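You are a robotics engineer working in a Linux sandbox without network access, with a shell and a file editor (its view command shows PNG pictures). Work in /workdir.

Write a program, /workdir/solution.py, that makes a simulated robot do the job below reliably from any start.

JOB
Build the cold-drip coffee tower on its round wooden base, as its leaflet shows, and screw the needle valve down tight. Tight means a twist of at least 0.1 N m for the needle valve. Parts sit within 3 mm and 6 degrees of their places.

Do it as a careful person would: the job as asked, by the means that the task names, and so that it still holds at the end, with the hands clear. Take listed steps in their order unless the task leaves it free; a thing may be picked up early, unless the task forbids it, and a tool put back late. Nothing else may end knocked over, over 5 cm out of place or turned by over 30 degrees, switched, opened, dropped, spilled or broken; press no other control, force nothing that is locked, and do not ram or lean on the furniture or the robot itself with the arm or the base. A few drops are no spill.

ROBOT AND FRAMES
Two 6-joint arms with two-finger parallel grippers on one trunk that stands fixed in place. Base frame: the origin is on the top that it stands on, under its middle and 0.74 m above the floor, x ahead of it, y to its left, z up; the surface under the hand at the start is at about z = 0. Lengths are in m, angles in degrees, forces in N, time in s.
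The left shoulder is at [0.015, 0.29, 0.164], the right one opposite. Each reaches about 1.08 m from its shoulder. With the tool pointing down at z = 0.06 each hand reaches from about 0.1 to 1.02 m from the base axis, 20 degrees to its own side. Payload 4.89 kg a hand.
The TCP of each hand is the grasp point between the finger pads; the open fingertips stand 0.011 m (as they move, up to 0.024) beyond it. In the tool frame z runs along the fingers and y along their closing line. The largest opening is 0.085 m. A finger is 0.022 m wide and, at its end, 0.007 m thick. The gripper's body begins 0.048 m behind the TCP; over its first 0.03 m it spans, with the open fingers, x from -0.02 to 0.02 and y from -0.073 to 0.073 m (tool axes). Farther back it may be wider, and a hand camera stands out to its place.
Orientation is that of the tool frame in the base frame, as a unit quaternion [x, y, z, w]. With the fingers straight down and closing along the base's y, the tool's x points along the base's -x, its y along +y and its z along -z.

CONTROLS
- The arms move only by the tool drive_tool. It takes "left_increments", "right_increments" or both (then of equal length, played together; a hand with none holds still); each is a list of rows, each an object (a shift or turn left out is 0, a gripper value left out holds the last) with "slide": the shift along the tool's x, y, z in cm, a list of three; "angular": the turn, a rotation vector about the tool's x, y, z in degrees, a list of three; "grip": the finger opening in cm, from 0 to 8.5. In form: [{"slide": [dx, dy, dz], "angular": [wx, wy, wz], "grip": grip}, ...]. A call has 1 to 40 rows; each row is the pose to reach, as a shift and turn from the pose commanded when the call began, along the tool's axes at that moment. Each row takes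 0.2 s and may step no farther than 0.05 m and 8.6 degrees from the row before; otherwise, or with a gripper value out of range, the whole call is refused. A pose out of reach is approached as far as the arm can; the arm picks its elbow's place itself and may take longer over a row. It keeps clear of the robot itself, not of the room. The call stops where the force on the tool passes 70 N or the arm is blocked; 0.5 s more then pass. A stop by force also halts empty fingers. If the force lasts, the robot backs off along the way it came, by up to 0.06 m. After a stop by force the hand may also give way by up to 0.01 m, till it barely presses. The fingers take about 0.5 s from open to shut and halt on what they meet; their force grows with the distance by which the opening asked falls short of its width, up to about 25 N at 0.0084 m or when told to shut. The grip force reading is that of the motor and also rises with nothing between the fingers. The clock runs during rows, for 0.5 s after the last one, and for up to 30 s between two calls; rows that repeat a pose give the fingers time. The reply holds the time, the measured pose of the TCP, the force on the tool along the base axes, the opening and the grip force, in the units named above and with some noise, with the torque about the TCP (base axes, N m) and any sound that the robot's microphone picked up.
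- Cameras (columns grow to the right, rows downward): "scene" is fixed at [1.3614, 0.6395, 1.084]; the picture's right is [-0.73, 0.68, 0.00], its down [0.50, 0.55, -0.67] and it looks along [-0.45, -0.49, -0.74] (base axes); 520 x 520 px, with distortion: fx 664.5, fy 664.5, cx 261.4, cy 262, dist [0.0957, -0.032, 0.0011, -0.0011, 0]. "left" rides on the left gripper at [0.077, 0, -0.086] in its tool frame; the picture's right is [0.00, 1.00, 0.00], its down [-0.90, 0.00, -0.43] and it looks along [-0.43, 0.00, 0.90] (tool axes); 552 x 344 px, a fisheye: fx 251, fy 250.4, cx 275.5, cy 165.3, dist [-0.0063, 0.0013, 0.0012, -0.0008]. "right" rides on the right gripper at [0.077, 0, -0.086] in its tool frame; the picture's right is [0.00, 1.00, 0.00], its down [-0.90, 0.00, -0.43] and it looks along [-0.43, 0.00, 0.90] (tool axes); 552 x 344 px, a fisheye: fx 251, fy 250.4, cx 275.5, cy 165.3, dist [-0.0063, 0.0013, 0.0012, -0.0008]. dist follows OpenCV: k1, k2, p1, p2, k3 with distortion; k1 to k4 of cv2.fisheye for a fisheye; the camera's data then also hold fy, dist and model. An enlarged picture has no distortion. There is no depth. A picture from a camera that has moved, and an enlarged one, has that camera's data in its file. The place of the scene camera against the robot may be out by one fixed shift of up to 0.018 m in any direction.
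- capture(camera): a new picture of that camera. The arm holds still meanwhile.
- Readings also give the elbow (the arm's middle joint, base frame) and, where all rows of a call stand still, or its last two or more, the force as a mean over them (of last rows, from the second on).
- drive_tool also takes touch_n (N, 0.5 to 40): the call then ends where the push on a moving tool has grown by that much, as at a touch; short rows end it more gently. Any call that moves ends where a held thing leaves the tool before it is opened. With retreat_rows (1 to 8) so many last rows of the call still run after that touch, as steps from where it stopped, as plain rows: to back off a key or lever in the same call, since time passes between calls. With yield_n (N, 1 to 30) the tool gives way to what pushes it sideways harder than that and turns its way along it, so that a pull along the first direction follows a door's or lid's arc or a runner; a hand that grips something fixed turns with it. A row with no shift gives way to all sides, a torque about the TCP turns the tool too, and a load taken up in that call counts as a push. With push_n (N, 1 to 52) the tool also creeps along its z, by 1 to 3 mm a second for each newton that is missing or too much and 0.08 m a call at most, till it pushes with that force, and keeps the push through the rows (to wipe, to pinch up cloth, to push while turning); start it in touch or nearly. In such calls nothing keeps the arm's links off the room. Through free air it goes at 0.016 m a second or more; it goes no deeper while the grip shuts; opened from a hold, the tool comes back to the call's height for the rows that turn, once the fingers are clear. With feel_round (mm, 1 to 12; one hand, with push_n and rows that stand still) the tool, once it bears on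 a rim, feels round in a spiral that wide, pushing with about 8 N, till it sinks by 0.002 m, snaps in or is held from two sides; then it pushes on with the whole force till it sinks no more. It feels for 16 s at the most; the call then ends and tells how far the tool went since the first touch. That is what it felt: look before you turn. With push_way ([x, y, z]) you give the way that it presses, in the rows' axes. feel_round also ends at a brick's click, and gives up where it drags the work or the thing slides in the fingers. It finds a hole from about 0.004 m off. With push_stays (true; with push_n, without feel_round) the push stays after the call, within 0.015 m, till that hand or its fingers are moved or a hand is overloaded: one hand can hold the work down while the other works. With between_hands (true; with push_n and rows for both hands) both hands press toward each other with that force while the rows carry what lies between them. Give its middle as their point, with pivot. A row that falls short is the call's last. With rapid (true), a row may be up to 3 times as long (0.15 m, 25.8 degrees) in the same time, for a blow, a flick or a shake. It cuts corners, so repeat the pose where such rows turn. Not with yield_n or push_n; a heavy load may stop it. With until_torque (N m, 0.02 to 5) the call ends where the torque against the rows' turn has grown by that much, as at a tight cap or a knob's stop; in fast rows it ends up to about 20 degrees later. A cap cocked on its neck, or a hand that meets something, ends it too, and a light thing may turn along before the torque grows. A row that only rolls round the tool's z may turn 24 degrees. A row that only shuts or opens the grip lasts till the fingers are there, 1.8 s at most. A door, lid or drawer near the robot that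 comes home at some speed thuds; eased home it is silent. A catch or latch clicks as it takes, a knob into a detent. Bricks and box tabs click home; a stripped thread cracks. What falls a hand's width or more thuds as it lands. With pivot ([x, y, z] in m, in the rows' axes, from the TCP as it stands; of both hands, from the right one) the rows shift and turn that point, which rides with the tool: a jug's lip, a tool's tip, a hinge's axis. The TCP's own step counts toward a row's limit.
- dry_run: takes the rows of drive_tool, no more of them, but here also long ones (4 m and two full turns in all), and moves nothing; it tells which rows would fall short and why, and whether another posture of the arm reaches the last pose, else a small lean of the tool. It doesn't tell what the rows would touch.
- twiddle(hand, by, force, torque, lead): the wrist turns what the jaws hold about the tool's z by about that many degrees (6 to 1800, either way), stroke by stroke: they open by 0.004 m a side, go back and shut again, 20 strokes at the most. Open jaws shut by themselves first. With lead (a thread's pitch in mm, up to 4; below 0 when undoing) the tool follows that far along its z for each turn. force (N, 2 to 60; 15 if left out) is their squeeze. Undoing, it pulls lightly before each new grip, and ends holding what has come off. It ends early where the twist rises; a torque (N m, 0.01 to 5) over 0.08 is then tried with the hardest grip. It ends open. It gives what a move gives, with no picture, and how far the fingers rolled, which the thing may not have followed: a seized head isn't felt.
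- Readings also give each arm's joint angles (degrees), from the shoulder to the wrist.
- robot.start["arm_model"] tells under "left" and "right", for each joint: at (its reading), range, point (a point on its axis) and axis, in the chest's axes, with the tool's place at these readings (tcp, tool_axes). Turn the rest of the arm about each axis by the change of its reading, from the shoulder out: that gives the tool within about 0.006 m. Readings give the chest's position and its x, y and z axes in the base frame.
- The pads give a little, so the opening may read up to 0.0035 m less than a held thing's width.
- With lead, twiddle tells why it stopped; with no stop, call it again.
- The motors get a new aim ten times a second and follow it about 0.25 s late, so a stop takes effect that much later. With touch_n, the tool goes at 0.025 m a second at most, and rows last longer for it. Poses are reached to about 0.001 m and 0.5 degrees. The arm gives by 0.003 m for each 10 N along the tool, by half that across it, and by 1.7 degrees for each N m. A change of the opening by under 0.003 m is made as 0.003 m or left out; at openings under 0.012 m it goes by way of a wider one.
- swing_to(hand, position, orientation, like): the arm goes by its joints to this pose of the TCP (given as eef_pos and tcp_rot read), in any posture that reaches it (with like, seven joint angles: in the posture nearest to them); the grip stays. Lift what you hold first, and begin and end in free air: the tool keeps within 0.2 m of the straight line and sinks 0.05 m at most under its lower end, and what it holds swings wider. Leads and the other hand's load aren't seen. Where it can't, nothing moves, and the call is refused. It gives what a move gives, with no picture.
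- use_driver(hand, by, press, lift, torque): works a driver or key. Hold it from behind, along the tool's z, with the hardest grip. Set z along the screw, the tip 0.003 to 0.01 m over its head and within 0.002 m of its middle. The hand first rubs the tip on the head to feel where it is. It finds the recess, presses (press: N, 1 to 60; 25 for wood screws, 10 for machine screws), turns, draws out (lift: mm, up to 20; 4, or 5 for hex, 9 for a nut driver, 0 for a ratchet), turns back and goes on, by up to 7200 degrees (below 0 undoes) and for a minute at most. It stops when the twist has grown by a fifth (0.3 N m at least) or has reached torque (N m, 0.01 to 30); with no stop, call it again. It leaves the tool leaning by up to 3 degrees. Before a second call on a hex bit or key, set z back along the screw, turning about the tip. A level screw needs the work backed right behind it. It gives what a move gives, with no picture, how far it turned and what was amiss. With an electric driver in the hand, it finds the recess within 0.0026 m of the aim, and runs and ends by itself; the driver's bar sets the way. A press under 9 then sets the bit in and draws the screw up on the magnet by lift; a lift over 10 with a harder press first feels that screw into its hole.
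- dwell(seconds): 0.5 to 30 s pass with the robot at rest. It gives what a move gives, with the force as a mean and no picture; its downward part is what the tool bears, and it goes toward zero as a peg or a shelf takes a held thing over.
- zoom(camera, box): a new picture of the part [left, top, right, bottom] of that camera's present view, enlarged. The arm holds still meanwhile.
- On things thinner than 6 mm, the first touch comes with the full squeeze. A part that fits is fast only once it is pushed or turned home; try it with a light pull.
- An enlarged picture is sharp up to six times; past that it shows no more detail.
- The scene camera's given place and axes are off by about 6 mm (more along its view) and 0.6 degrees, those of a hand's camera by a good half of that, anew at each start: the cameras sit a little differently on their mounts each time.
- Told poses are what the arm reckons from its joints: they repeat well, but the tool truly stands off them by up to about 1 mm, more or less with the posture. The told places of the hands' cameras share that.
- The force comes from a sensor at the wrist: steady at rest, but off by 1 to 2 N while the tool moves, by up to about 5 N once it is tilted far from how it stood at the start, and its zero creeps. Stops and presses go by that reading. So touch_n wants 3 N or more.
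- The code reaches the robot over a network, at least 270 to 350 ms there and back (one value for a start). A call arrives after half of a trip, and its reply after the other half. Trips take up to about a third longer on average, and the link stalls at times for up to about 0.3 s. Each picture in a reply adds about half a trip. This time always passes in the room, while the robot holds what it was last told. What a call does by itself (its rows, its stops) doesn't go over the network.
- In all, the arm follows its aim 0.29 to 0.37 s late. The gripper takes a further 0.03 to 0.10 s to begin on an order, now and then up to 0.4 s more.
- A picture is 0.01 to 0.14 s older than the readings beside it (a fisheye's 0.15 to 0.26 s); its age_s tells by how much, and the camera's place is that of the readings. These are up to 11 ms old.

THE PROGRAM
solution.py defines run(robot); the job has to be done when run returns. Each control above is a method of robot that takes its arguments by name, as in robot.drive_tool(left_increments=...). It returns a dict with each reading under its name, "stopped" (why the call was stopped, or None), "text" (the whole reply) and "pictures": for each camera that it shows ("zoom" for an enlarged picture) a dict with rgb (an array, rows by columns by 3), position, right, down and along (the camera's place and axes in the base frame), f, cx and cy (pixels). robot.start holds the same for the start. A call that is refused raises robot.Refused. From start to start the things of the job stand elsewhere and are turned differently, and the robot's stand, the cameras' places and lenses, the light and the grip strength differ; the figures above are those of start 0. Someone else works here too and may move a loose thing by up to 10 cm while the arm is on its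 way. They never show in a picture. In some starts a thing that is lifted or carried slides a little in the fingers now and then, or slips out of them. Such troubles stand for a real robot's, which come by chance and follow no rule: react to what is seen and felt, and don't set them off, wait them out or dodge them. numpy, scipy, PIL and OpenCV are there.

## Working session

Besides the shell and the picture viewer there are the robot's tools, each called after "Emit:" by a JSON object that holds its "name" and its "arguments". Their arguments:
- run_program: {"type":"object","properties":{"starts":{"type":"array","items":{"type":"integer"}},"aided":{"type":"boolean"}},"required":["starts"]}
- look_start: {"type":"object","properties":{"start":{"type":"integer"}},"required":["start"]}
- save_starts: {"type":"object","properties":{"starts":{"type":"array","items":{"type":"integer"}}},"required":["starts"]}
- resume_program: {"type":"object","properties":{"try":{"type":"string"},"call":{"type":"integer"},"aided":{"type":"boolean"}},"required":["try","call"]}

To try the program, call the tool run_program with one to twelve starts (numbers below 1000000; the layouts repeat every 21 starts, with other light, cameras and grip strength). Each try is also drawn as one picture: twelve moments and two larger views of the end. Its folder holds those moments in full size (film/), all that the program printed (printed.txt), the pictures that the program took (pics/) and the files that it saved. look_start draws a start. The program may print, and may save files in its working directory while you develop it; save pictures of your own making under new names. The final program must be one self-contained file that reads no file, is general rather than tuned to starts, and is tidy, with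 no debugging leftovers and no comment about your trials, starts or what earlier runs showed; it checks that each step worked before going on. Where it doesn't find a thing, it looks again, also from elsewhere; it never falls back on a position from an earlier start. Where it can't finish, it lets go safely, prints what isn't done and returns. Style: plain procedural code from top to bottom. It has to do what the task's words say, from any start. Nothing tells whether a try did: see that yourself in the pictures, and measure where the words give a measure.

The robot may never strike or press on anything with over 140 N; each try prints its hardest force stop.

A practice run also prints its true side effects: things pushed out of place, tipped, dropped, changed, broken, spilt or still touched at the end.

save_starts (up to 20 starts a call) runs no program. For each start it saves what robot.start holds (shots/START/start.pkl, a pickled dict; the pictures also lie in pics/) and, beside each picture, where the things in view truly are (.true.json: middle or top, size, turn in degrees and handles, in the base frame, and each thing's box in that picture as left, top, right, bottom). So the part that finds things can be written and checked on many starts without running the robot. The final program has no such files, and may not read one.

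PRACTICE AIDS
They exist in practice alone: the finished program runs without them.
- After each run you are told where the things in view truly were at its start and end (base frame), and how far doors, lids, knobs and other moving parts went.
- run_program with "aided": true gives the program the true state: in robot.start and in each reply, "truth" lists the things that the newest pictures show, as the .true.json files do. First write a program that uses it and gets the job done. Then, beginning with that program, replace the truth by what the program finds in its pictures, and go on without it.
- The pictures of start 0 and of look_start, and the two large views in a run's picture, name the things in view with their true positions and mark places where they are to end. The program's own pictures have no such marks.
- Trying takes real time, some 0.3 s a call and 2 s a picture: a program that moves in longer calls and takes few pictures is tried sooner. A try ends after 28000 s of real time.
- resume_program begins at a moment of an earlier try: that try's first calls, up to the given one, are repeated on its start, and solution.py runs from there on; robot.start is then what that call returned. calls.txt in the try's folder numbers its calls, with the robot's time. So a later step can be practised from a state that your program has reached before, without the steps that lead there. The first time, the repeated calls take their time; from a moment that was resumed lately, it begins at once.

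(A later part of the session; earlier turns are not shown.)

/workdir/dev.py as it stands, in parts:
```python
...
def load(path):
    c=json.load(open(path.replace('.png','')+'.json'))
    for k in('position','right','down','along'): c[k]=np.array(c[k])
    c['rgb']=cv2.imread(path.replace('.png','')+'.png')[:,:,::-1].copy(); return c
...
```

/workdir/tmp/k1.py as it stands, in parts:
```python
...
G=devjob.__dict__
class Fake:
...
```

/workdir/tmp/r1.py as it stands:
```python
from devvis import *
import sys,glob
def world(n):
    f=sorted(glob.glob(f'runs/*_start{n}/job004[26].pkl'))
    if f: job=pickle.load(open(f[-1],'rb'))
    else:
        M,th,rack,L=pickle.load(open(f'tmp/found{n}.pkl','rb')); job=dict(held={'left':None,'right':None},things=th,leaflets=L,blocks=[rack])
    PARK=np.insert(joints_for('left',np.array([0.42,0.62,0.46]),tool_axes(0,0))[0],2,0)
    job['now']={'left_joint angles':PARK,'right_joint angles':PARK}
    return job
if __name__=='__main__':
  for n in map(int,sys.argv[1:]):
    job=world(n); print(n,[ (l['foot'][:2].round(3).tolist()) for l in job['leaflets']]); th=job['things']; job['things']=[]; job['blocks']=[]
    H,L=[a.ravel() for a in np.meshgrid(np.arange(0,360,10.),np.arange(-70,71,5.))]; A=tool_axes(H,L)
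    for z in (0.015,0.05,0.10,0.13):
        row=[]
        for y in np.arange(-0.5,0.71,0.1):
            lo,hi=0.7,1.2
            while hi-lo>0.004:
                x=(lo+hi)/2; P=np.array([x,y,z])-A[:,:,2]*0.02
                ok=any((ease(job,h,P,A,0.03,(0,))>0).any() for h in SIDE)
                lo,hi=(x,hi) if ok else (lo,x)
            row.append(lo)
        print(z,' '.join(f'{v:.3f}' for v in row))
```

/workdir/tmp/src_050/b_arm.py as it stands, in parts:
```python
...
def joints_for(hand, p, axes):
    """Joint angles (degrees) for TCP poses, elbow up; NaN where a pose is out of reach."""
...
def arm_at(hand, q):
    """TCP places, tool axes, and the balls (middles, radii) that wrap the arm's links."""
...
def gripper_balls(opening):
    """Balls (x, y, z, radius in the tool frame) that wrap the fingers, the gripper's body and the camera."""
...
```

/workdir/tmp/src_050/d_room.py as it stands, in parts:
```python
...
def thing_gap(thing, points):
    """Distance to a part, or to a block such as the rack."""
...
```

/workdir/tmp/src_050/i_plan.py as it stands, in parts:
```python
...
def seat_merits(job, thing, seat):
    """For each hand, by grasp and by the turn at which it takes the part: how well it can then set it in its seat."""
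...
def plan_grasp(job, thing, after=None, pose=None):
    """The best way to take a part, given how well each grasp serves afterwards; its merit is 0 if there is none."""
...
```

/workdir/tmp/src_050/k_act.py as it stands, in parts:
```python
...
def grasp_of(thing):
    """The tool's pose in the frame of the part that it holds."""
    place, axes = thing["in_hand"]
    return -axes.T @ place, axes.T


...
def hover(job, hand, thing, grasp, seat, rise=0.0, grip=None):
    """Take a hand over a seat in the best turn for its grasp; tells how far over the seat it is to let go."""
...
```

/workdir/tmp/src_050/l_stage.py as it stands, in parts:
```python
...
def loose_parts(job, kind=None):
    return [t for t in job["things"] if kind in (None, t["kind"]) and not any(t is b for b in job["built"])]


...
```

View /workdir/tmp/m.png

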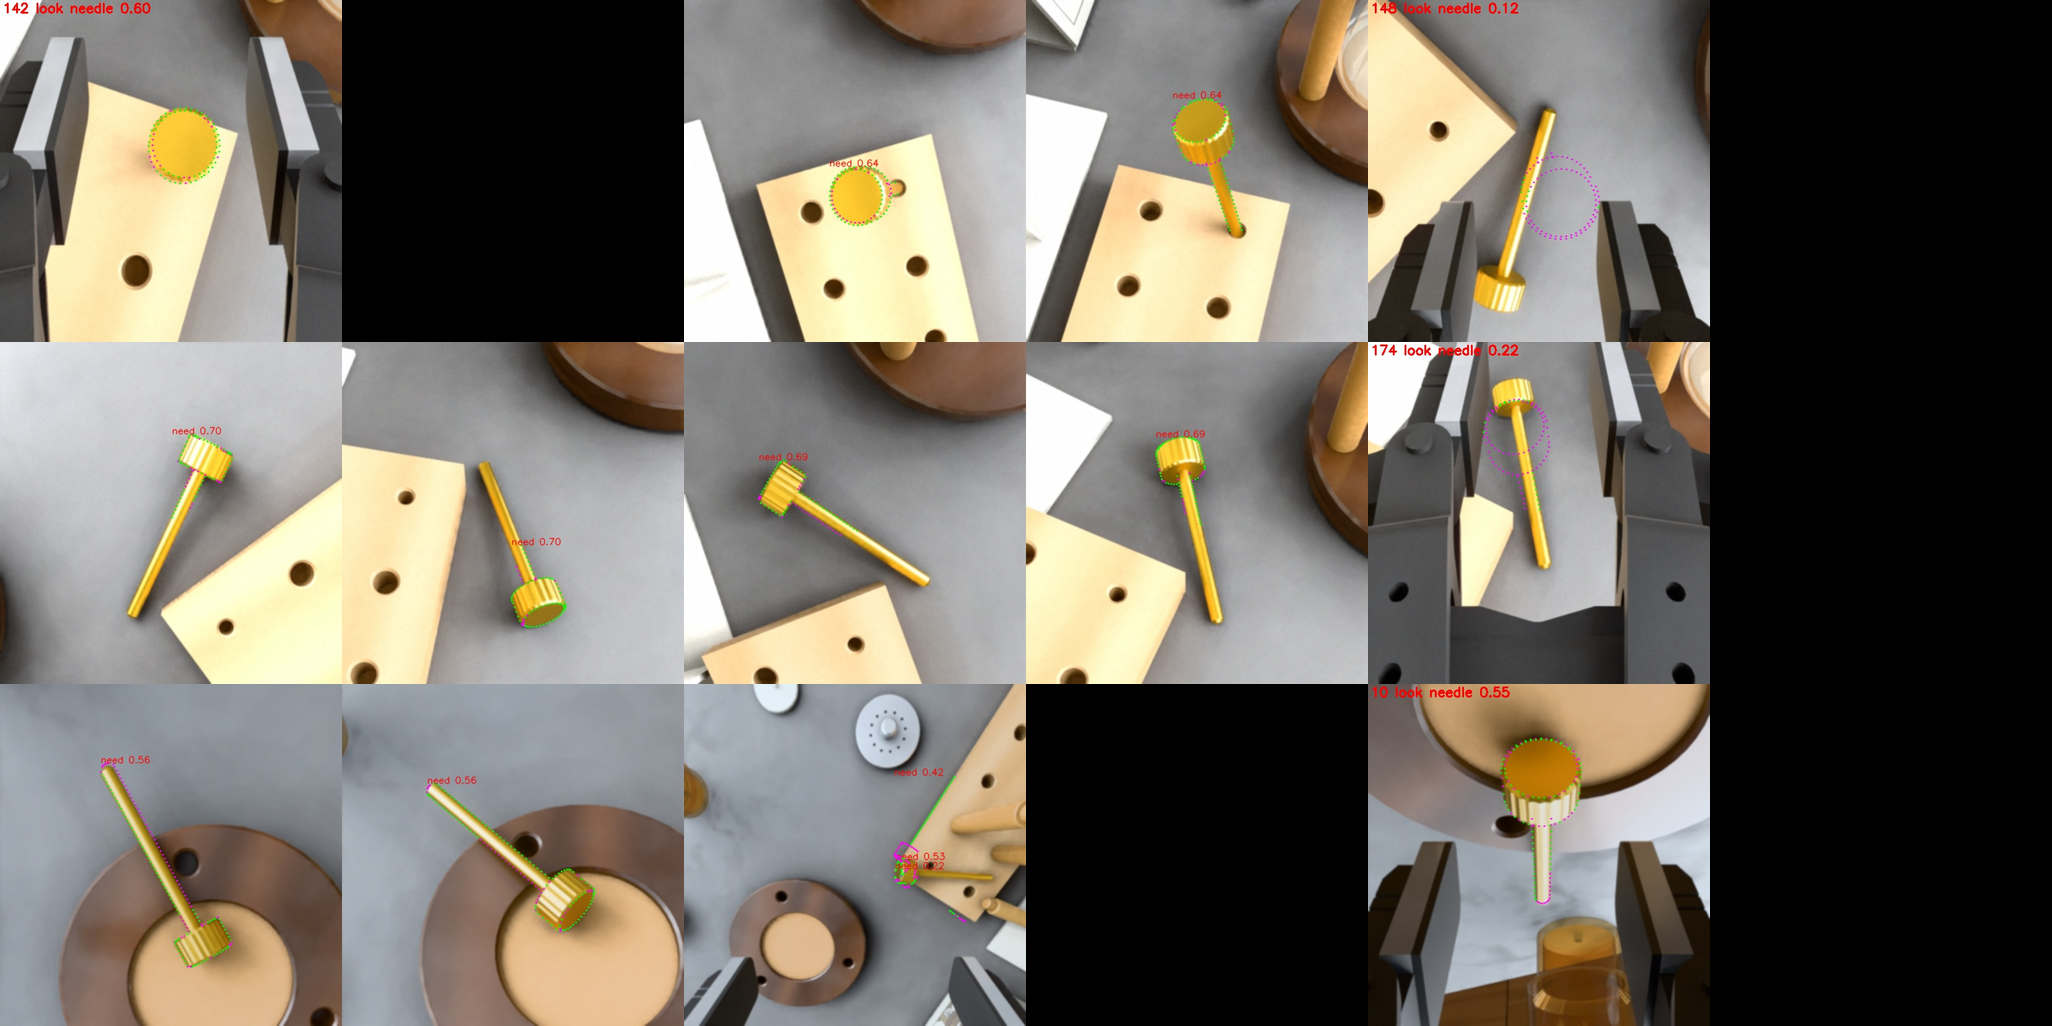

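```bash
cd /workdir && grep -h "seat socket" runs/050*/log.txt | awk '{print $5,$7}' | sort -k2 | tr '\n' ';'; cat > tmp/b3.py <<'E'
import sys; sys.path.insert(0,'/workdir/tmp'); sys.path.insert(0,'/workdir')
from k1 import *
job=pickle.load(open('/workdir/runs/050_start54/job0075.pkl','rb')); rb=Fake(); rb.job=job; job['robot']=rb
for h in SIDE: rb.pose[h]=job['aim'][h]
needle=loose_parts(job,'needle')[0]; post=min(loose_parts(job,'post'),key=lambda t:np.linalg.norm(t['foot'][:2]-[0.704,-0.13]))
plan=plan_grasp(job,needle,seat_merits(job,needle,needle['home'])); print(plan['hand'],plan['merit'],plan['number'])
G['take'](job,needle,plan)
_play=G['play']
def play(job,hand,poses,grip=None,**o):
    for p,R in poses:
        b=gripper_balls(0.034); g=(thing_gap(post,b[:,:3]@R.T+p)-b[:,3]).min(); foot=p+R@needle['in_hand'][0]; ax=(R@needle['in_hand'][1])[:,2]
        q=joints_for(hand,p,R); a=arm_at(hand,q); ga=(thing_gap(post,a[2][0])-a[3]).min()
        print((foot*1000).round(),ax.round(1),'tcp',(p*1000).round(),'hand gap %.0f arm gap %.0f'%(g*1000,ga*1000))
    return _play(job,hand,poses,grip,**o)
G['play']=play
hover(job,plan['hand'],needle,grasp_of(needle),needle['home'])
E
./py tmp/b3.py
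```

```text
0.81 0.46;0.80 0.60;0.84 0.65;0.85 0.72;0.80 0.76;0.84 0.77;0.80 0.79;0.82 0.79;0.83 0.79;0.81 0.80;0.81 0.80;0.81 0.81;0.81 0.82;0.82 0.84;0.73 0.99;0.71 1.00;0.72 1.00;0.75 1.00;0.76 1.00;0.79 1.00;left 0.4261570567549118 78
[908. -57.  56.] [-0.9  0.5  0.1] tcp [822. -10.  83.] hand gap 88 arm gap 118
[909. -60.  58.] [-0.9  0.4  0.1] tcp [820. -19.  85.] hand gap 87 arm gap 116
[908. -64.  60.] [-0.9  0.3  0.1] tcp [818. -27.  87.] hand gap 87 arm gap 115
[907. -67.  61.] [-1.   0.3  0.1] tcp [815. -36.  90.] hand gap 87 arm gap 113
[905. -70.  62.] [-1.   0.2  0.2] tcp [813. -44.  94.] hand gap 87 arm gap 112
[903. -73.  62.] [-1.   0.1  0.2] tcp [810. -52.  98.] hand gap 84 arm gap 112
[899. -77.  62.] [-1.   0.1  0.3] tcp [807. -60. 102.] hand gap 86 arm gap 111
[894. -81.  62.] [-0.9  0.   0.3] tcp [804. -68. 107.] hand gap 85 arm gap 111
[888. -86.  62.] [-0.9 -0.   0.4] tcp [801. -75. 113.] hand gap 84 arm gap 112
[881. -90.  63.] [-0.9 -0.   0.5] tcp [797. -81. 119.] hand gap 81 arm gap 112
[873. -96.  63.] [-0.8 -0.1  0.5] tcp [794. -88. 126.] hand gap 73 arm gap 113
[ 864. -101.   64.] [-0.8 -0.1  0.6] tcp [790. -94. 133.] hand gap 64 arm gap 114
[ 854. -107.   65.] [-0.7 -0.1  0.7] tcp [786. -99. 140.] hand gap 56 arm gap 116
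[ 842. -114.   68.] [-0.6 -0.1  0.8] tcp [ 781. -104.  149.] hand gap 49 arm gap 118
[ 830. -121.   71.] [-0.6 -0.1  0.8] tcp [ 777. -109.  157.] hand gap 46 arm gap 120
[ 818. -128.   76.] [-0.5 -0.   0.9] tcp [ 773. -113.  165.] hand gap 50 arm gap 122
[ 803. -135.   81.] [-0.4  0.   0.9] tcp [ 768. -116.  175.] hand gap 50 arm gap 125
[ 788. -134.   70.] [-0.3  0.   1. ] tcp [ 763. -116.  166.] hand gap 37 arm gap 118
[ 772. -133.   56.] [-0.2  0.   1. ] tcp [ 757. -115.  155.] hand gap 27 arm gap 110
[ 755. -131.   44.] [-0.  0.  1.] tcp [ 752. -113.  144.] hand gap 17 arm gap 103
[ 750. -131.   40.] [0. 0. 1.] tcp [ 750. -113.  140.] hand gap 14 arm gap 100
[ 750. -131.   40.] [0. 0. 1.] tcp [ 750. -113.  140.] hand gap 14 arm gap 100
```

```bash
cd /workdir && cat src/m_screw.py && cat src/k_act.py
```

```text
# ---------------------------------------------------------------- the needle valve

HOLD_OPENING, HEAD_OPENING = 0.073, 0.031
# The twist that stops a stroke and the twist that counts as tight (N m); the thread's pitch, and its length in degrees.
STALL, TIGHT, PITCH, THREAD = 0.15, 0.13, 0.0008, 1080


def plan_screwing(job, vessel, needle):
    """How one hand can hold the vessel while the other makes the longest clockwise stroke on the needle's head."""
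    turns, best = np.arange(360, 0, -5.0), {"worth": 0.0}
    sideways, upright = (abs(LEANS) >= 60) & (STYLES <= SHALLOW), (abs(LEANS) <= 50) & (STYLES == SHALLOW)
    holds = [a.reshape(-1, *a.shape[2:]) for a in poses_round(vessel, [g[sideways] for g in grasps_for("vessel")], turns[::2])]
    grasps = [g[upright] for g in grasps_for("needle")]
    places, axes = poses_round(needle, grasps, turns)
    for holder, turner in OTHER.items():
        firm = ease(job, holder, *holds, HOLD_OPENING, [0 * UP, 0.025 * UP, 0.05 * UP], [vessel], watched=False)
        easy = ease(job, turner, places, axes, HEAD_OPENING, [0 * UP, 0.02 * UP], [needle], watched=False) > 0.25
        if not easy.any():
            continue
        turning = [body_of(turner, joints_for(turner, places[easy] + rise * UP, axes[easy]), gripper_balls(HEAD_OPENING)) for rise in (0, 0.02)]
        for k in np.flatnonzero(firm > 0.15):
            free, holding = easy.copy(), body_of(holder, joints_for(holder, holds[0][k], holds[1][k]), gripper_balls(0.059))
            free[easy] = np.minimum(*(gap_between(body, holding) for body in turning)) > 2 * ARMS_APART
            lengths = np.cumprod([np.roll(free, -step, 1) for step in range(25)], 0).sum(0)
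            worth = (lengths - 3) * (1 - abs(LEANS[upright, None]) / 120) * min(firm[k], 0.7)
            grasp, first = np.unravel_index(worth.argmax(), worth.shape)
            if worth.max() > best["worth"]:
                best = {"worth": worth.max(), "holder": holder, "hold": (holds[0][k], holds[1][k]), "hand": turner,
                        "grasp": [g[grasp] for g in grasps], "turns": turns[first] - 5 * np.arange(lengths[grasp, first])}
    return best


def close_on(job, hand, mark, pose, rise, opening):
    """Come down from above on the tower with open fingers, after a look at one of its parts as a mark."""
    travel(job, hand, pose[0] + rise * UP, pose[1], grip=opening)
    seen = inspect(job, hand, mark, loose(1.5, 1), mark["foot"] + 0.8 * HEIGHT[mark["kind"]] * UP)
    note("top", mark, seen)
    off = 0.7 * seen["there"] * (seen["foot"] - mark["foot"]) * [1, 1, 0]
    mark["foot"], p = mark["foot"] + off, pose[0] + off
    if slide(job, hand, p, pose[1], step=0.005, touch_n=5)["stopped"] and tcp(job, hand)[0][2] > p[2] + 0.002:
        raise Trouble(f"the fingers met something near the {mark['kind']}")


def stroke(job, hand, poses, **options):
    """Pinch the needle's head, turn it through these poses with a light push, open and turn back.
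    Tells how far it turned (degrees), whether the twist stopped it, and the twist at its end."""
    play(job, hand, poses[:1], grip=0)
    if abs(job["now"][hand + "_grip_width"] - GRIPS["needle"][0] * MM) > 0.004:
        raise Trouble("the fingers have missed the needle's head")
    reply = play(job, hand, [(p - 0.001 * UP, axes) for p, axes in poses], **options)
    offs = angle_between(np.array([axes for _, axes in poses]), tcp(job, hand)[1])
    unloaded = [set_grip(job, hand, HEAD_OPENING), play(job, hand, poses[offs.argmin()::-1])]
    twist = reply[hand + "_moment"][2] - np.mean([readings[hand + "_moment"][2] for readings in unloaded])
    note("stroke", offs[0], "torque" in (reply["stopped"] or ""), twist)
    return offs[0], "torque" in (reply["stopped"] or ""), twist


def turn_till_tight(job, hand, needle, grasp, turns):
    """Make strokes, shorter and slower ones near the thread's end, till the twist stops a fresh one at once and proves to be high enough."""
    def turn_through(angles, **options):
        sunk = {**needle, "foot": needle["foot"] - PITCH * min(needle["turned"], THREAD) / 360 * UP}
        angle, stopped, twist = stroke(job, hand, [pose_on(sunk, grasp, turn) for turn in angles], **options)
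        needle["turned"] += angle
        return stopped and angle < 12, twist

    needle.setdefault("turned", 0.0)
    slow, short = np.arange(turns[0], max(turns[-1], turns[0] - 30) - 1, -2.5), turns[0] - np.arange(0, 11, 2.5)
    for _ in range(80):
        stalled = turn_through(turns if needle["turned"] + turns[0] - turns[-1] < THREAD - 90 else slow, until_torque=STALL)[0]
        # A stop swings the hand back a little, so the twist is measured in short strokes that run on till the pads slip.
        if stalled and np.mean([turn_through(short)[1] for _ in range(4)]) > TIGHT and needle["turned"] > THREAD + 45:
            return
    raise Trouble("the needle valve does not get tight")


def screw_down(job):
    """Screw the needle valve tight while the other hand keeps the tower from turning along."""
    vessel, lid, needle = job["built"][-3:]
    plan = plan_screwing(job, vessel, needle)
    note("plan", "screw", plan, plan.get("turns"))
    if not plan["worth"]:
        raise Trouble("the hands cannot get at the needle valve together")
    holder, hand = plan["holder"], plan["hand"]
    park(job, hand)
    try:
        close_on(job, holder, lid, plan["hold"], 0.05, HOLD_OPENING)
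        set_grip(job, holder, 0)
        close_on(job, hand, needle, pose_on(needle, plan["grasp"], plan["turns"][0]), 0.02, HEAD_OPENING)
        turn_till_tight(job, hand, needle, plan["grasp"], plan["turns"])
    finally:
        for side, opening, rise in ((hand, HEAD_OPENING, 0.02), (holder, HOLD_OPENING, 0.05)):
            if np.linalg.norm(tcp(job, side)[0] - needle["foot"] - 0.08 * UP) < 0.06:
                set_grip(job, side, opening)
                slide(job, side, job["aim"][side][0] + rise * UP, step=0.008)
            park(job, side)

# ---------------------------------------------------------------- watching the parts

def note(*words):
    pass


def others_than(job, thing):
    return [t for t in job["things"] + job["blocks"] if t is not thing and t is not thing.get("in") and not t.get("lost")]


def move_to(thing, pose):
    thing["foot"], thing["axes"] = pose["foot"].copy(), pose["axes"]


def inspect(job, hand, thing, freedom, target=None, wider=()):
    """A close look at a thing, and its fit; wider searches are taken only where they agree clearly better."""
    kind, others = thing["kind"], others_than(job, thing)
    picture = look(job, hand, middle_of(thing) if target is None else target, max(RADIUS[kind], 0.4 * HEIGHT[kind]) + 0.022)
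    turns = np.arange(-8, 9, 2) if "holes" in thing and not any(thing is t for t in job["built"][1:]) else np.zeros(1)
    fits = [fit([picture], shifted(thing, np.radians([0, 0, 0, 0, 0, turn])), freedom, others) for turn in turns]
    seen = fits[np.argmax([f["agree"] for f in fits] - 0.003 * abs(turns))]
    for factor in wider:
        rough = fit([picture], thing, freedom * factor, others)
        if rough["agree"] > seen["agree"] + 0.03:
            seen = max(seen, fit([picture], rough, freedom, others), key=lambda f: f["agree"])
    return {**seen, "there": seen["agree"] > LEAST[kind] * (1.15 if kind == "finial" else 0.9) and seen["in_view"] > 0.2, "picture": picture}


def view_from_above(job, target, radius, taken, rather=None):
    """A picture round a point, from another side than those already taken; in a list that is empty if there is no way."""
    headings, leans, aways = (a.ravel() for a in np.meshgrid(np.arange(0, 360, 15.0), np.arange(-50, 31, 10.0), [0.27, 0.35, 0.45]))
    axes = tool_axes(headings, leans)
    sights = axes @ [-0.2, 0, 0.98]
    eyes = target - aways[:, None] * sights
    places, worth = eyes - axes @ CAMERA_IN_TOOL, -sights[:, 2] - aways
    for picture in taken:
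        before = (target - picture["eye"]) / np.linalg.norm(target - picture["eye"])
        worth = worth * np.clip(np.linalg.norm(sights - before, axis=1) / 0.5, 0.05, 1)
    tall = [t for t in job["built"] + job["leaflets"] if middle_of(t)[2] > target[2] + 0.02]
    rays = target - np.linspace(0.04, 0.27, 24)[:, None] * sights[:, None]
    worth = worth.clip(0) * np.interp(balls_gap(tall, rays, np.zeros(1)), [0, 0.02], [0.2, 1])
    # Two views from one hand agree better than one from each.
    rather = taken[0]["hand"] if taken else rather
    merits = np.array([ease(job, hand, places, axes, 0.085, [0 * UP, -0.04 * UP]) * worth * (1 if rather in (None, hand) else 0.5) for hand in SIDE])
    side, best = np.unravel_index(merits.argmax(), merits.shape)
    hand = list(SIDE)[side]
    try:
        park(job, OTHER[hand])
        travel(job, hand, places[best], axes[best], grip=0.085 if job["held"][hand] is None else None)
    except Slip:
        raise
    except Trouble:
        return []
    return [{**look(job, hand, target, radius), "screens": [dict(held) for held in job["held"].values() if held is not None]}]


def level_under(job, point):
    """The height of the highest flat top under a point: a ring's, the base's, the rack's or the table's."""
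    flats = [(t, t["foot"][2] + HEIGHT[t["kind"]]) for t in job["things"] if "holes" in t and not t.get("lost")] + [(job["blocks"][0], RACK[2])]
    return max([0.0] + [top for t, top in flats if top < point[2] and thing_gap(t, np.array([[*point[:2], top]]))[0] < 0.025])


def sunk(pose):
    """How deep a pose reaches into the table."""
    radii, heights = np.array(PROFILES[pose["kind"]]).T * MM
    return max(-pose["foot"][2] - (heights * pose["axes"][2, 2] - radii * np.hypot(*pose["axes"][:2, 2])).min(), 0)


def is_taken(job, pose):
    """Whether a pose lies just where another part is known to be, which can look much like it."""
    nested = {"needle": PROFILES, "filter": ["chamber"]}.get(pose["kind"], [])
    rivals = [t for t in job["things"] if not t.get("lost") and not is_held(job, t)
              and (t["kind"] == pose["kind"] or "holes" not in t and t["kind"] not in nested)]
    offsets = [(middle_of(pose) - middle_of(t), RADIUS[t["kind"]], HEIGHT[t["kind"]]) for t in rivals]
    return any(np.hypot(*off[:2]) < min(0.6 * radius, 0.015) and abs(off[2]) < 0.45 * height for off, radius, height in offsets)


def shows_colour(job, picture, pose, others):
    """Whether a picture has a part's hue where it should; by its edges alone, a cover is much like the rim that it sits on."""
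    if pose["kind"] not in COVERS:
        return True
    spots = pose["foot"] + colour_spots(pose, 24)
    shown = in_frame(picture, pixels(picture, spots)) & ~hidden(picture, spots, others)
    margins = colour_margins(pose["kind"], colour_at(picture, spots[None])[0] - job["table"][picture["hand"]])
    return (margins[shown, 1:] > -0.03).all(1).sum() >= 0.75 * shown.sum()


def examine(job, thing, middle, known):
    """Look closely at a place from two sides; gives the pose that a lost part has there, or None."""
    kind, pictures = thing["kind"], []
    for _ in range(2):
        pictures += view_from_above(job, middle, max(RADIUS[kind], HEIGHT[kind] / 2) + 0.03, pictures)
    free = likely_poses(pictures, kind, middle) if pictures else []
    free = [fit(pictures, fit(pictures, pose, loose(2, 2, 4, 4), known), loose(1, 1, 2, 2), known) for pose in free]
    resting = [{"kind": kind, "foot": seat["foot"], "axes": seat["axes"]} for seat in (thing.get("home"), thing.get("seat")) if seat and pictures]
    for pose in free:
        middle, ways = middle_of(pose), [nearest_rest(pose)] if lies(pose) else [way for way in rests(kind, [0]) if not lies(way)]
        resting += [{**way, "foot": way["foot"] + [*middle[:2], level]} for way in ways for level in {0.0, level_under(job, middle)}]
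    options = [fit(pictures, pose, loose(2, 0.3, 0, 3 * lies(pose)), known) for pose in resting]
    options += [{**pose, "foot": pose["foot"] + sunk(pose) * UP, "agree": pose["agree"] - 0.06} for pose in free if kind != "base" and sunk(pose) < 0.004]
    options = [pose for pose in options if not is_taken(job, pose) and any(shows_colour(job, picture, pose, known) for picture in pictures)]
    note("examine", pictures, options, thing, known)
    best = max(options, key=lambda pose: pose["agree"] * min(pose["in_view"], 0.4), default=None)
    if best and best["agree"] > 0.9 * LEAST[kind] and best["in_view"] > 0.2:
        return hole_turn(pictures[0], best) if "holes" in thing else best
    return None


def suspects(job, thing, pictures, target, known):
    """The places round a target where these wide pictures seem to show a lost part, the likeliest first."""
    area = np.clip(target[:2] + [[-0.16], [0.16]], *WORK_AREA)
    guesses = likely_rests(pictures, thing["kind"], area, 5, fallen=True, level=target[2])
    guesses += [(0.3, {"kind": thing["kind"], "foot": pose["foot"], "axes": pose["axes"]}) for pose in (thing.get("home"), thing.get("seat")) if pose]
    fits = [(score, seen) for score, guess in guesses for seen in fit_all(pictures, guess, loose(2, 0, 0, 4 * lies(guess)), known, 0.25)[:1]]
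    note("suspects", pictures, fits, thing, known)
    fits = [seen for score, seen in sorted(fits, key=lambda f: -f[0] - f[1]["agree"]) if not is_taken(job, seen)]
    return [middle_of(seen) for seen in fits if seen["agree"] > 0.75 * least_for(seen)][:3]


def find_again(job, thing):
    """Look for a part that is not where it was: first close by, then all over the table, and everywhere from two sides."""
    thing["lost"], last, examined = True, middle_of(thing), []
    known = [t for t in others_than(job, thing) if not is_held(job, t)]
    low, high = sorted(fence["foot"][1] - np.sign(fence["foot"][1]) * fence["block"][1] / 2 for fence in job["fences"])
    close_by = [(np.r_[last[:2], level], []) for level in (level_under(job, last), 0.0) if not 0 < level < 0.05]
    all_over = [(np.array([x, y, 0]), []) for y in np.arange(low + 0.1, high, 0.19) for x in (0.74, 0.94)]
    all_over.sort(key=lambda place: np.linalg.norm(place[0] - last))
    for target, pictures in 2 * close_by + 3 * all_over:
        pictures += view_from_above(job, target, 0.15, pictures)
        for middle in suspects(job, thing, pictures, target, known) if pictures else []:
            if sum(np.linalg.norm(middle - other) < 0.012 for other in examined) < len(pictures) / 2:
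                examined.append(middle)
                found = examine(job, thing, middle, known)
                if found:
                    move_to(thing, found)
                    thing.update(lost=False, examined=True)
                    note("search", thing["kind"], len(examined), middle_of(found) * 1000, found["axes"][:, 2], found["agree"])
                    print(f"The {thing['kind']} is found{', fallen over' * bool(is_fallen(thing))}.")
                    return
    raise Missing(f"the {thing['kind']} cannot be found")


def sight(job, hand, thing):
    """Take a close look at a resting part and correct its place; tells whether it was about there, or had to be looked for."""
    freedom, examined = loose(2, 1, 0, 3 * (abs(thing["axes"][2, 2]) < 0.99) + 1.5 * ("holes" in thing)), thing.pop("examined", False)
    if thing["kind"] == "needle" and not lies(thing):
        freedom = np.vstack([loose(0.7, 0.5), np.radians(1.5) * np.array([[0, -0.037, 0, 1, 0, 0], [0.037, 0, 0, 0, 1, 0]])])
    seen = inspect(job, hand, thing, freedom, wider=[2.5])
    note("look", thing, seen)
    if thing["kind"] == "finial" and not lies(thing):
        over = shifted(thing, np.r_[(seen["foot"] - thing["foot"]) * [1, 1, 0], np.pi, 0, 0])
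        for _ in range(2):
            over = fit([seen["picture"]], over, loose(3), others_than(job, thing))
        if over["agree"] > max(seen["agree"] + 0.15 * is_fallen(thing), 0.55):
            note("over", over["agree"])
            move_to(thing, over)
            return False
    if not seen["there"]:
        if examined and (seen["agree"] > 0.15 or seen["in_view"] < 0.3):
            return True
        find_again(job, thing)
        return False
    ray = middle_of(seen) - seen["picture"]["eye"]
    seen["foot"][:2] += ray[:2] * (thing["foot"][2] - seen["foot"][2]) / min(ray[2], -0.6 * np.linalg.norm(ray))
    seen["foot"][2] = thing["foot"][2]
    moved = np.linalg.norm(seen["foot"] - thing["foot"])
    move_to(thing, seen)
    return moved < 0.006


def swing(before, after):
    """The smallest turn that takes one direction to another."""
    return Rotation.align_vectors(after, before)[0].as_matrix()


def check_hold(job, hand):
    """See how the part sits in the fingers; tells whether it sits about as it did."""
    thing, (p, axes) = job["held"][hand], tcp(job, hand)
    freedom = np.zeros((5, 6))
    freedom[:3, :3], freedom[3:, 3:] = axes.T * np.array([[1.5], [1.0], [1.5]]) * MM, axes.T[:2] * np.radians([[0.5], [2]])
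    if "holes" in thing:
        freedom = np.vstack([freedom, loose(spin=1.5)])
    seen = inspect(job, hand, thing, freedom, wider=[2.5, 5])
    note("hold", thing, seen)
    if not seen["there"]:
        return True
    if "holes" not in thing:
        seen["axes"] = swing(thing["axes"][:, 2], seen["axes"][:, 2]) @ thing["axes"]
    slid = np.linalg.norm(seen["foot"] - thing["foot"]) > 0.005 or angle_between(seen["axes"], thing["axes"]) > 6
    if not slid:
        # A part may sink in the fingers, but it does not rise.
        seen["foot"][2] = min(seen["foot"][2], thing["foot"][2])
    move_to(thing, seen)
    thing["in_hand"] = axes.T @ (seen["foot"] - p), axes.T @ seen["axes"]
    return not slid


def measure_seat(job, hand, seat):
    """Look at what a part is to stand on, and correct its seat by that."""
    for support in seat["on"]:
        target = support["foot"] + HEIGHT[support["kind"]] * UP * (0.9 if support["kind"] == "post" else 0.7)
        seen = inspect(job, hand, support, loose(2, 1, 0, 1.5 * ("holes" in support)), target)
        note("seat", support, seen)
        if seen["there"]:
            off = (seen["foot"] - support["foot"]) * [1, 1, 0]
            move_to(support, {**seen, "foot": support["foot"] + off * np.clip(np.linalg.norm(off) / 0.002, 0.7, 1)})
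        elif support is job["built"][-1] is job["built"][0] and seen["in_view"] > 0.2:
            support["lost"] = True
            raise Trouble("the base is not where it was")
    if len(seat["on"]) == 3:
        feet = np.array([post["foot"] for post in seat["on"]])
        spokes = (feet - feet.mean(0)) @ [1, 1j, 0]
        seat["foot"][:2], seat["axes"] = feet.mean(0)[:2], turned(np.angle((spokes**3).sum(), deg=True) / 3)
    elif seat["on"]:
        support = seat["on"][0]
        holes = support["foot"] + (HOLES if seat["kind"] in ("post", "finial") else np.zeros((1, 3))) @ support["axes"].T
        seat["foot"][:2] = holes[np.linalg.norm((holes - seat["foot"])[:, :2], axis=1).argmin(), :2]


def find_socket(job, hand, socket, from_here):
    """Look for the needle's hole round its place, since the rack may have been pushed."""
    places = grid_over(socket["foot"][:2] + [[-0.035], [0.035]], MM, socket["foot"][2]).reshape(-1, 3)
    for picture in [look(job, hand, socket["foot"], 0.05)] if from_here else view_from_above(job, socket["foot"], 0.05, [], hand):
        guesses = [socket] + [{**socket, "foot": places[k]} for k in peaks(places, scan(picture, socket, places, MM), 0.01, 5)]
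        seen = max((fit([picture], guess, loose(1), others_than(job, socket)) for guess in guesses), key=lambda f: f["agree"] * f["in_view"])
        note("socket", socket, {**seen, "picture": picture})
        if min(seen["agree"], seen["in_view"]) > 0.5:
            socket["in"]["foot"] = socket["in"]["foot"] + seen["foot"] - socket["foot"]
            move_to(socket, seen)


# ---------------------------------------------------------------- taking and setting down

NUDGES = [0 * UP] * 2 + [far * turned(angle)[:, 0] for far, step in ((0.0015, 90), (0.003, 60)) for angle in range(0, 360, step)]


def grasp_of(thing):
    """The tool's pose in the frame of the part that it holds."""
    place, axes = thing["in_hand"]
    return -axes.T @ place, axes.T


def pose_on(thing, grasp, turn):
    places, axes = poses_round(thing, grasp, turn)
    return places[0, 0], axes[0, 0]


def as_seat(kind, pose):
    """A resting pose as a seat to set a part down in."""
    return {"kind": kind, "foot": pose["foot"].copy(), "axes": pose["axes"], "depth": 0.036 if lies(pose) and kind in GLASS else 0.02, "on": []}


def take(job, thing, plan):
    """Pinch a part as planned and lift it."""
    hand, kind, lift = plan["hand"], thing["kind"], lift_for(thing) * UP
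    note("plan", "take", kind, {**plan, "lean": LEANS[plan.get("number", 0)], "style": STYLES[plan["number"]] if "number" in plan else 9})
    park(job, OTHER[hand])
    p, axes = pose_on(thing, plan["grasp"], plan["turn"])
    travel(job, hand, p + lift, axes, grip=plan["opening"])
    if not sight(job, hand, thing):
        raise Trouble(f"the {kind} has moved")
    p, axes = pose_on(thing, plan["grasp"], plan["turn"])
    slide(job, hand, p + 0.85 * lift, axes)
    if slide(job, hand, p, step=0.005, touch_n=5)["stopped"] and tcp(job, hand)[0][2] > p[2] + 0.002:
        slide(job, hand, p + lift)
        raise Trouble(f"the fingers met something over the {kind}")
    set_grip(job, hand, 0)
    thing["pinch"] = job["now"][hand + "_grip_width"]
    if not (abs(thing["pinch"] - plan["width"]) < 0.004 if "width" in plan else thing["pinch"] > 0.002):
        set_grip(job, hand, plan["opening"])
        slide(job, hand, p + lift, step=0.012)
        raise Trouble(f"the fingers have missed the {kind}")
    p, axes = tcp(job, hand)
    own_axes = thing["axes"] if "holes" in thing else thing["axes"] @ turned(plan["turn"])
    thing["in_hand"] = axes.T @ (thing["foot"] - p), axes.T @ own_axes
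    if kind != "ring":
        thing["in_hand"][0][1] = -plan["grasp"][0] @ plan["grasp"][1][:, 1]
    if kind != "needle":
        thing["home"] = as_seat(kind, thing)
    job["held"][hand] = thing
    if kind == "needle" and np.linalg.norm(thing["foot"] - thing["home"]["foot"]) < 0.008 and not lies(thing):
        # A needle that leans in its hole would jam there and take the rack along.
        pivot, turn = thing["foot"] + 0.008 * thing["axes"][:, 2], swing(thing["axes"][:, 2], UP)
        slide(job, hand, pivot + turn @ (job["aim"][hand][0] - pivot), turn @ job["aim"][hand][1], step=0.003)
    slide(job, hand, job["aim"][hand][0] + lift, step=0.012)


def over_seat(job, hand, seat):
    """The tool pose, nearest in turn to the present one, that has the held part in its seat."""
    (places,), (axes,) = poses_round(seat, grasp_of(job["held"][hand]), np.arange(0, 360, 120 if "holes" in seat else 0.25))
    nearest = angle_between(axes, job["aim"][hand][1]).argmin()
    return places[nearest], axes[nearest]


def hover(job, hand, thing, grasp, seat, rise=0.0, grip=None):
    """Take a hand over a seat in the best turn for its grasp; tells how far over the seat it is to let go."""
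    turns = np.arange(0, 360, 120) if "holes" in seat else spins(seat)
    (merits,), (shorts,) = setting_merits(job, hand, thing, seat, grasp, turns)
    (places,), (axes,) = poses_round(seat, grasp, turns)
    best = (merits * (1 - 0.0003 * angle_between(axes, job["aim"][hand][1]))).argmax()
    if merits[best] <= 0:
        raise Trouble(f"the {hand} hand cannot bring the {seat['kind']} to its place")
    park(job, OTHER[hand])
    travel(job, hand, places[best] + (seat["depth"] + 0.014 + rise) * UP, axes[best], grip)
    return shorts[best]


def bring_home(job, hand, seat):
    """Lower a held part into its seat till it is home."""
    thing, depth = job["held"][hand], seat["depth"]
    thing["seat"] = seat
    for number, nudge in enumerate(NUDGES):
        short = hover(job, hand, thing, grasp_of(thing), seat)
        if not check_hold(job, hand):
            continue
        measure_seat(job, hand, seat)
        p, axes = over_seat(job, hand, seat)
        slide(job, hand, p + nudge + (depth + 0.008) * UP, axes)
        slide(job, hand, p + nudge + (depth + 0.003) * UP, rest=1)
        for touch in (4, 6, 9) if seat["kind"] in ("post", "finial") else (4, 4, 4):
            slide(job, hand, p + nudge + (short or -0.003) * UP, step=0.0015, touch_n=touch)
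            left = tcp(job, hand)[0][2] - p[2] - short
            if left < 0.002:
                break
        note("short", (tcp(job, hand)[0] - p) * 1000, short)
        if left < (0.003 if seat["on"] else 0.006):
            return
        slide(job, hand, p + nudge + (depth + 0.014) * UP, step=0.008)
        if number < 2 and seat["on"] and seat["on"][0]["kind"] == "socket":
            find_socket(job, hand, seat["on"][0], from_here=number == 0)
    raise Trouble(f"the {seat['kind']} does not go home")


def settle(thing, seat):
    """Take a part to be in its seat, with the turn about its axis that it has."""
    move_to(thing, {**seat, "axes": thing["axes"] if is_fallen(seat) else turned(np.degrees(np.arctan2(*thing["axes"][1::-1, 0])))})


def let_go(job, hand, seat):
    """Open the fingers, draw the hand off, and see that the part stays in its seat."""
    thing, job["held"][hand] = job["held"][hand], None
    top = job["aim"][hand][0] + (seat["foot"][2] - thing["foot"][2] + max(seat["depth"] + 0.014, 0.03)) * UP
    set_grip(job, hand, job["now"][hand + "_grip_width"] + 0.007)
    settle(thing, seat)
    slide(job, hand, top, step=0.012)
    if all(support["kind"] == "socket" for support in seat["on"]):
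        sight(job, hand, thing)
        return
    seen = inspect(job, hand, thing, loose(1.5, 1.5, 2 * (thing["kind"] != "needle"), 1.5 * ("holes" in thing)), wider=[3])
    note("done", thing, seen)
    off = (seen["foot"] - seat["foot"]) @ seen["picture"]["axes"] * [1, 1, 0.45]
    if np.linalg.norm(off) > 0.005 or seen["axes"][:, 2] @ seat["axes"][:, 2] < np.cos(np.radians(6)):
        seen["there"] = fit([seen["picture"]], thing, loose(0.7, 0.7), others_than(job, thing))["agree"] > max(seen["agree"] - 0.05, LEAST[thing["kind"]])
    if not (seen["there"] and shows_colour(job, seen["picture"], thing, [])):
        move_to(thing, seen)
        thing["lost"] = True
        raise Trouble(f"the {seat['kind']} has not stayed in its place")


def set_down(job, hand, seat):
    bring_home(job, hand, seat)
    let_go(job, hand, seat)
```

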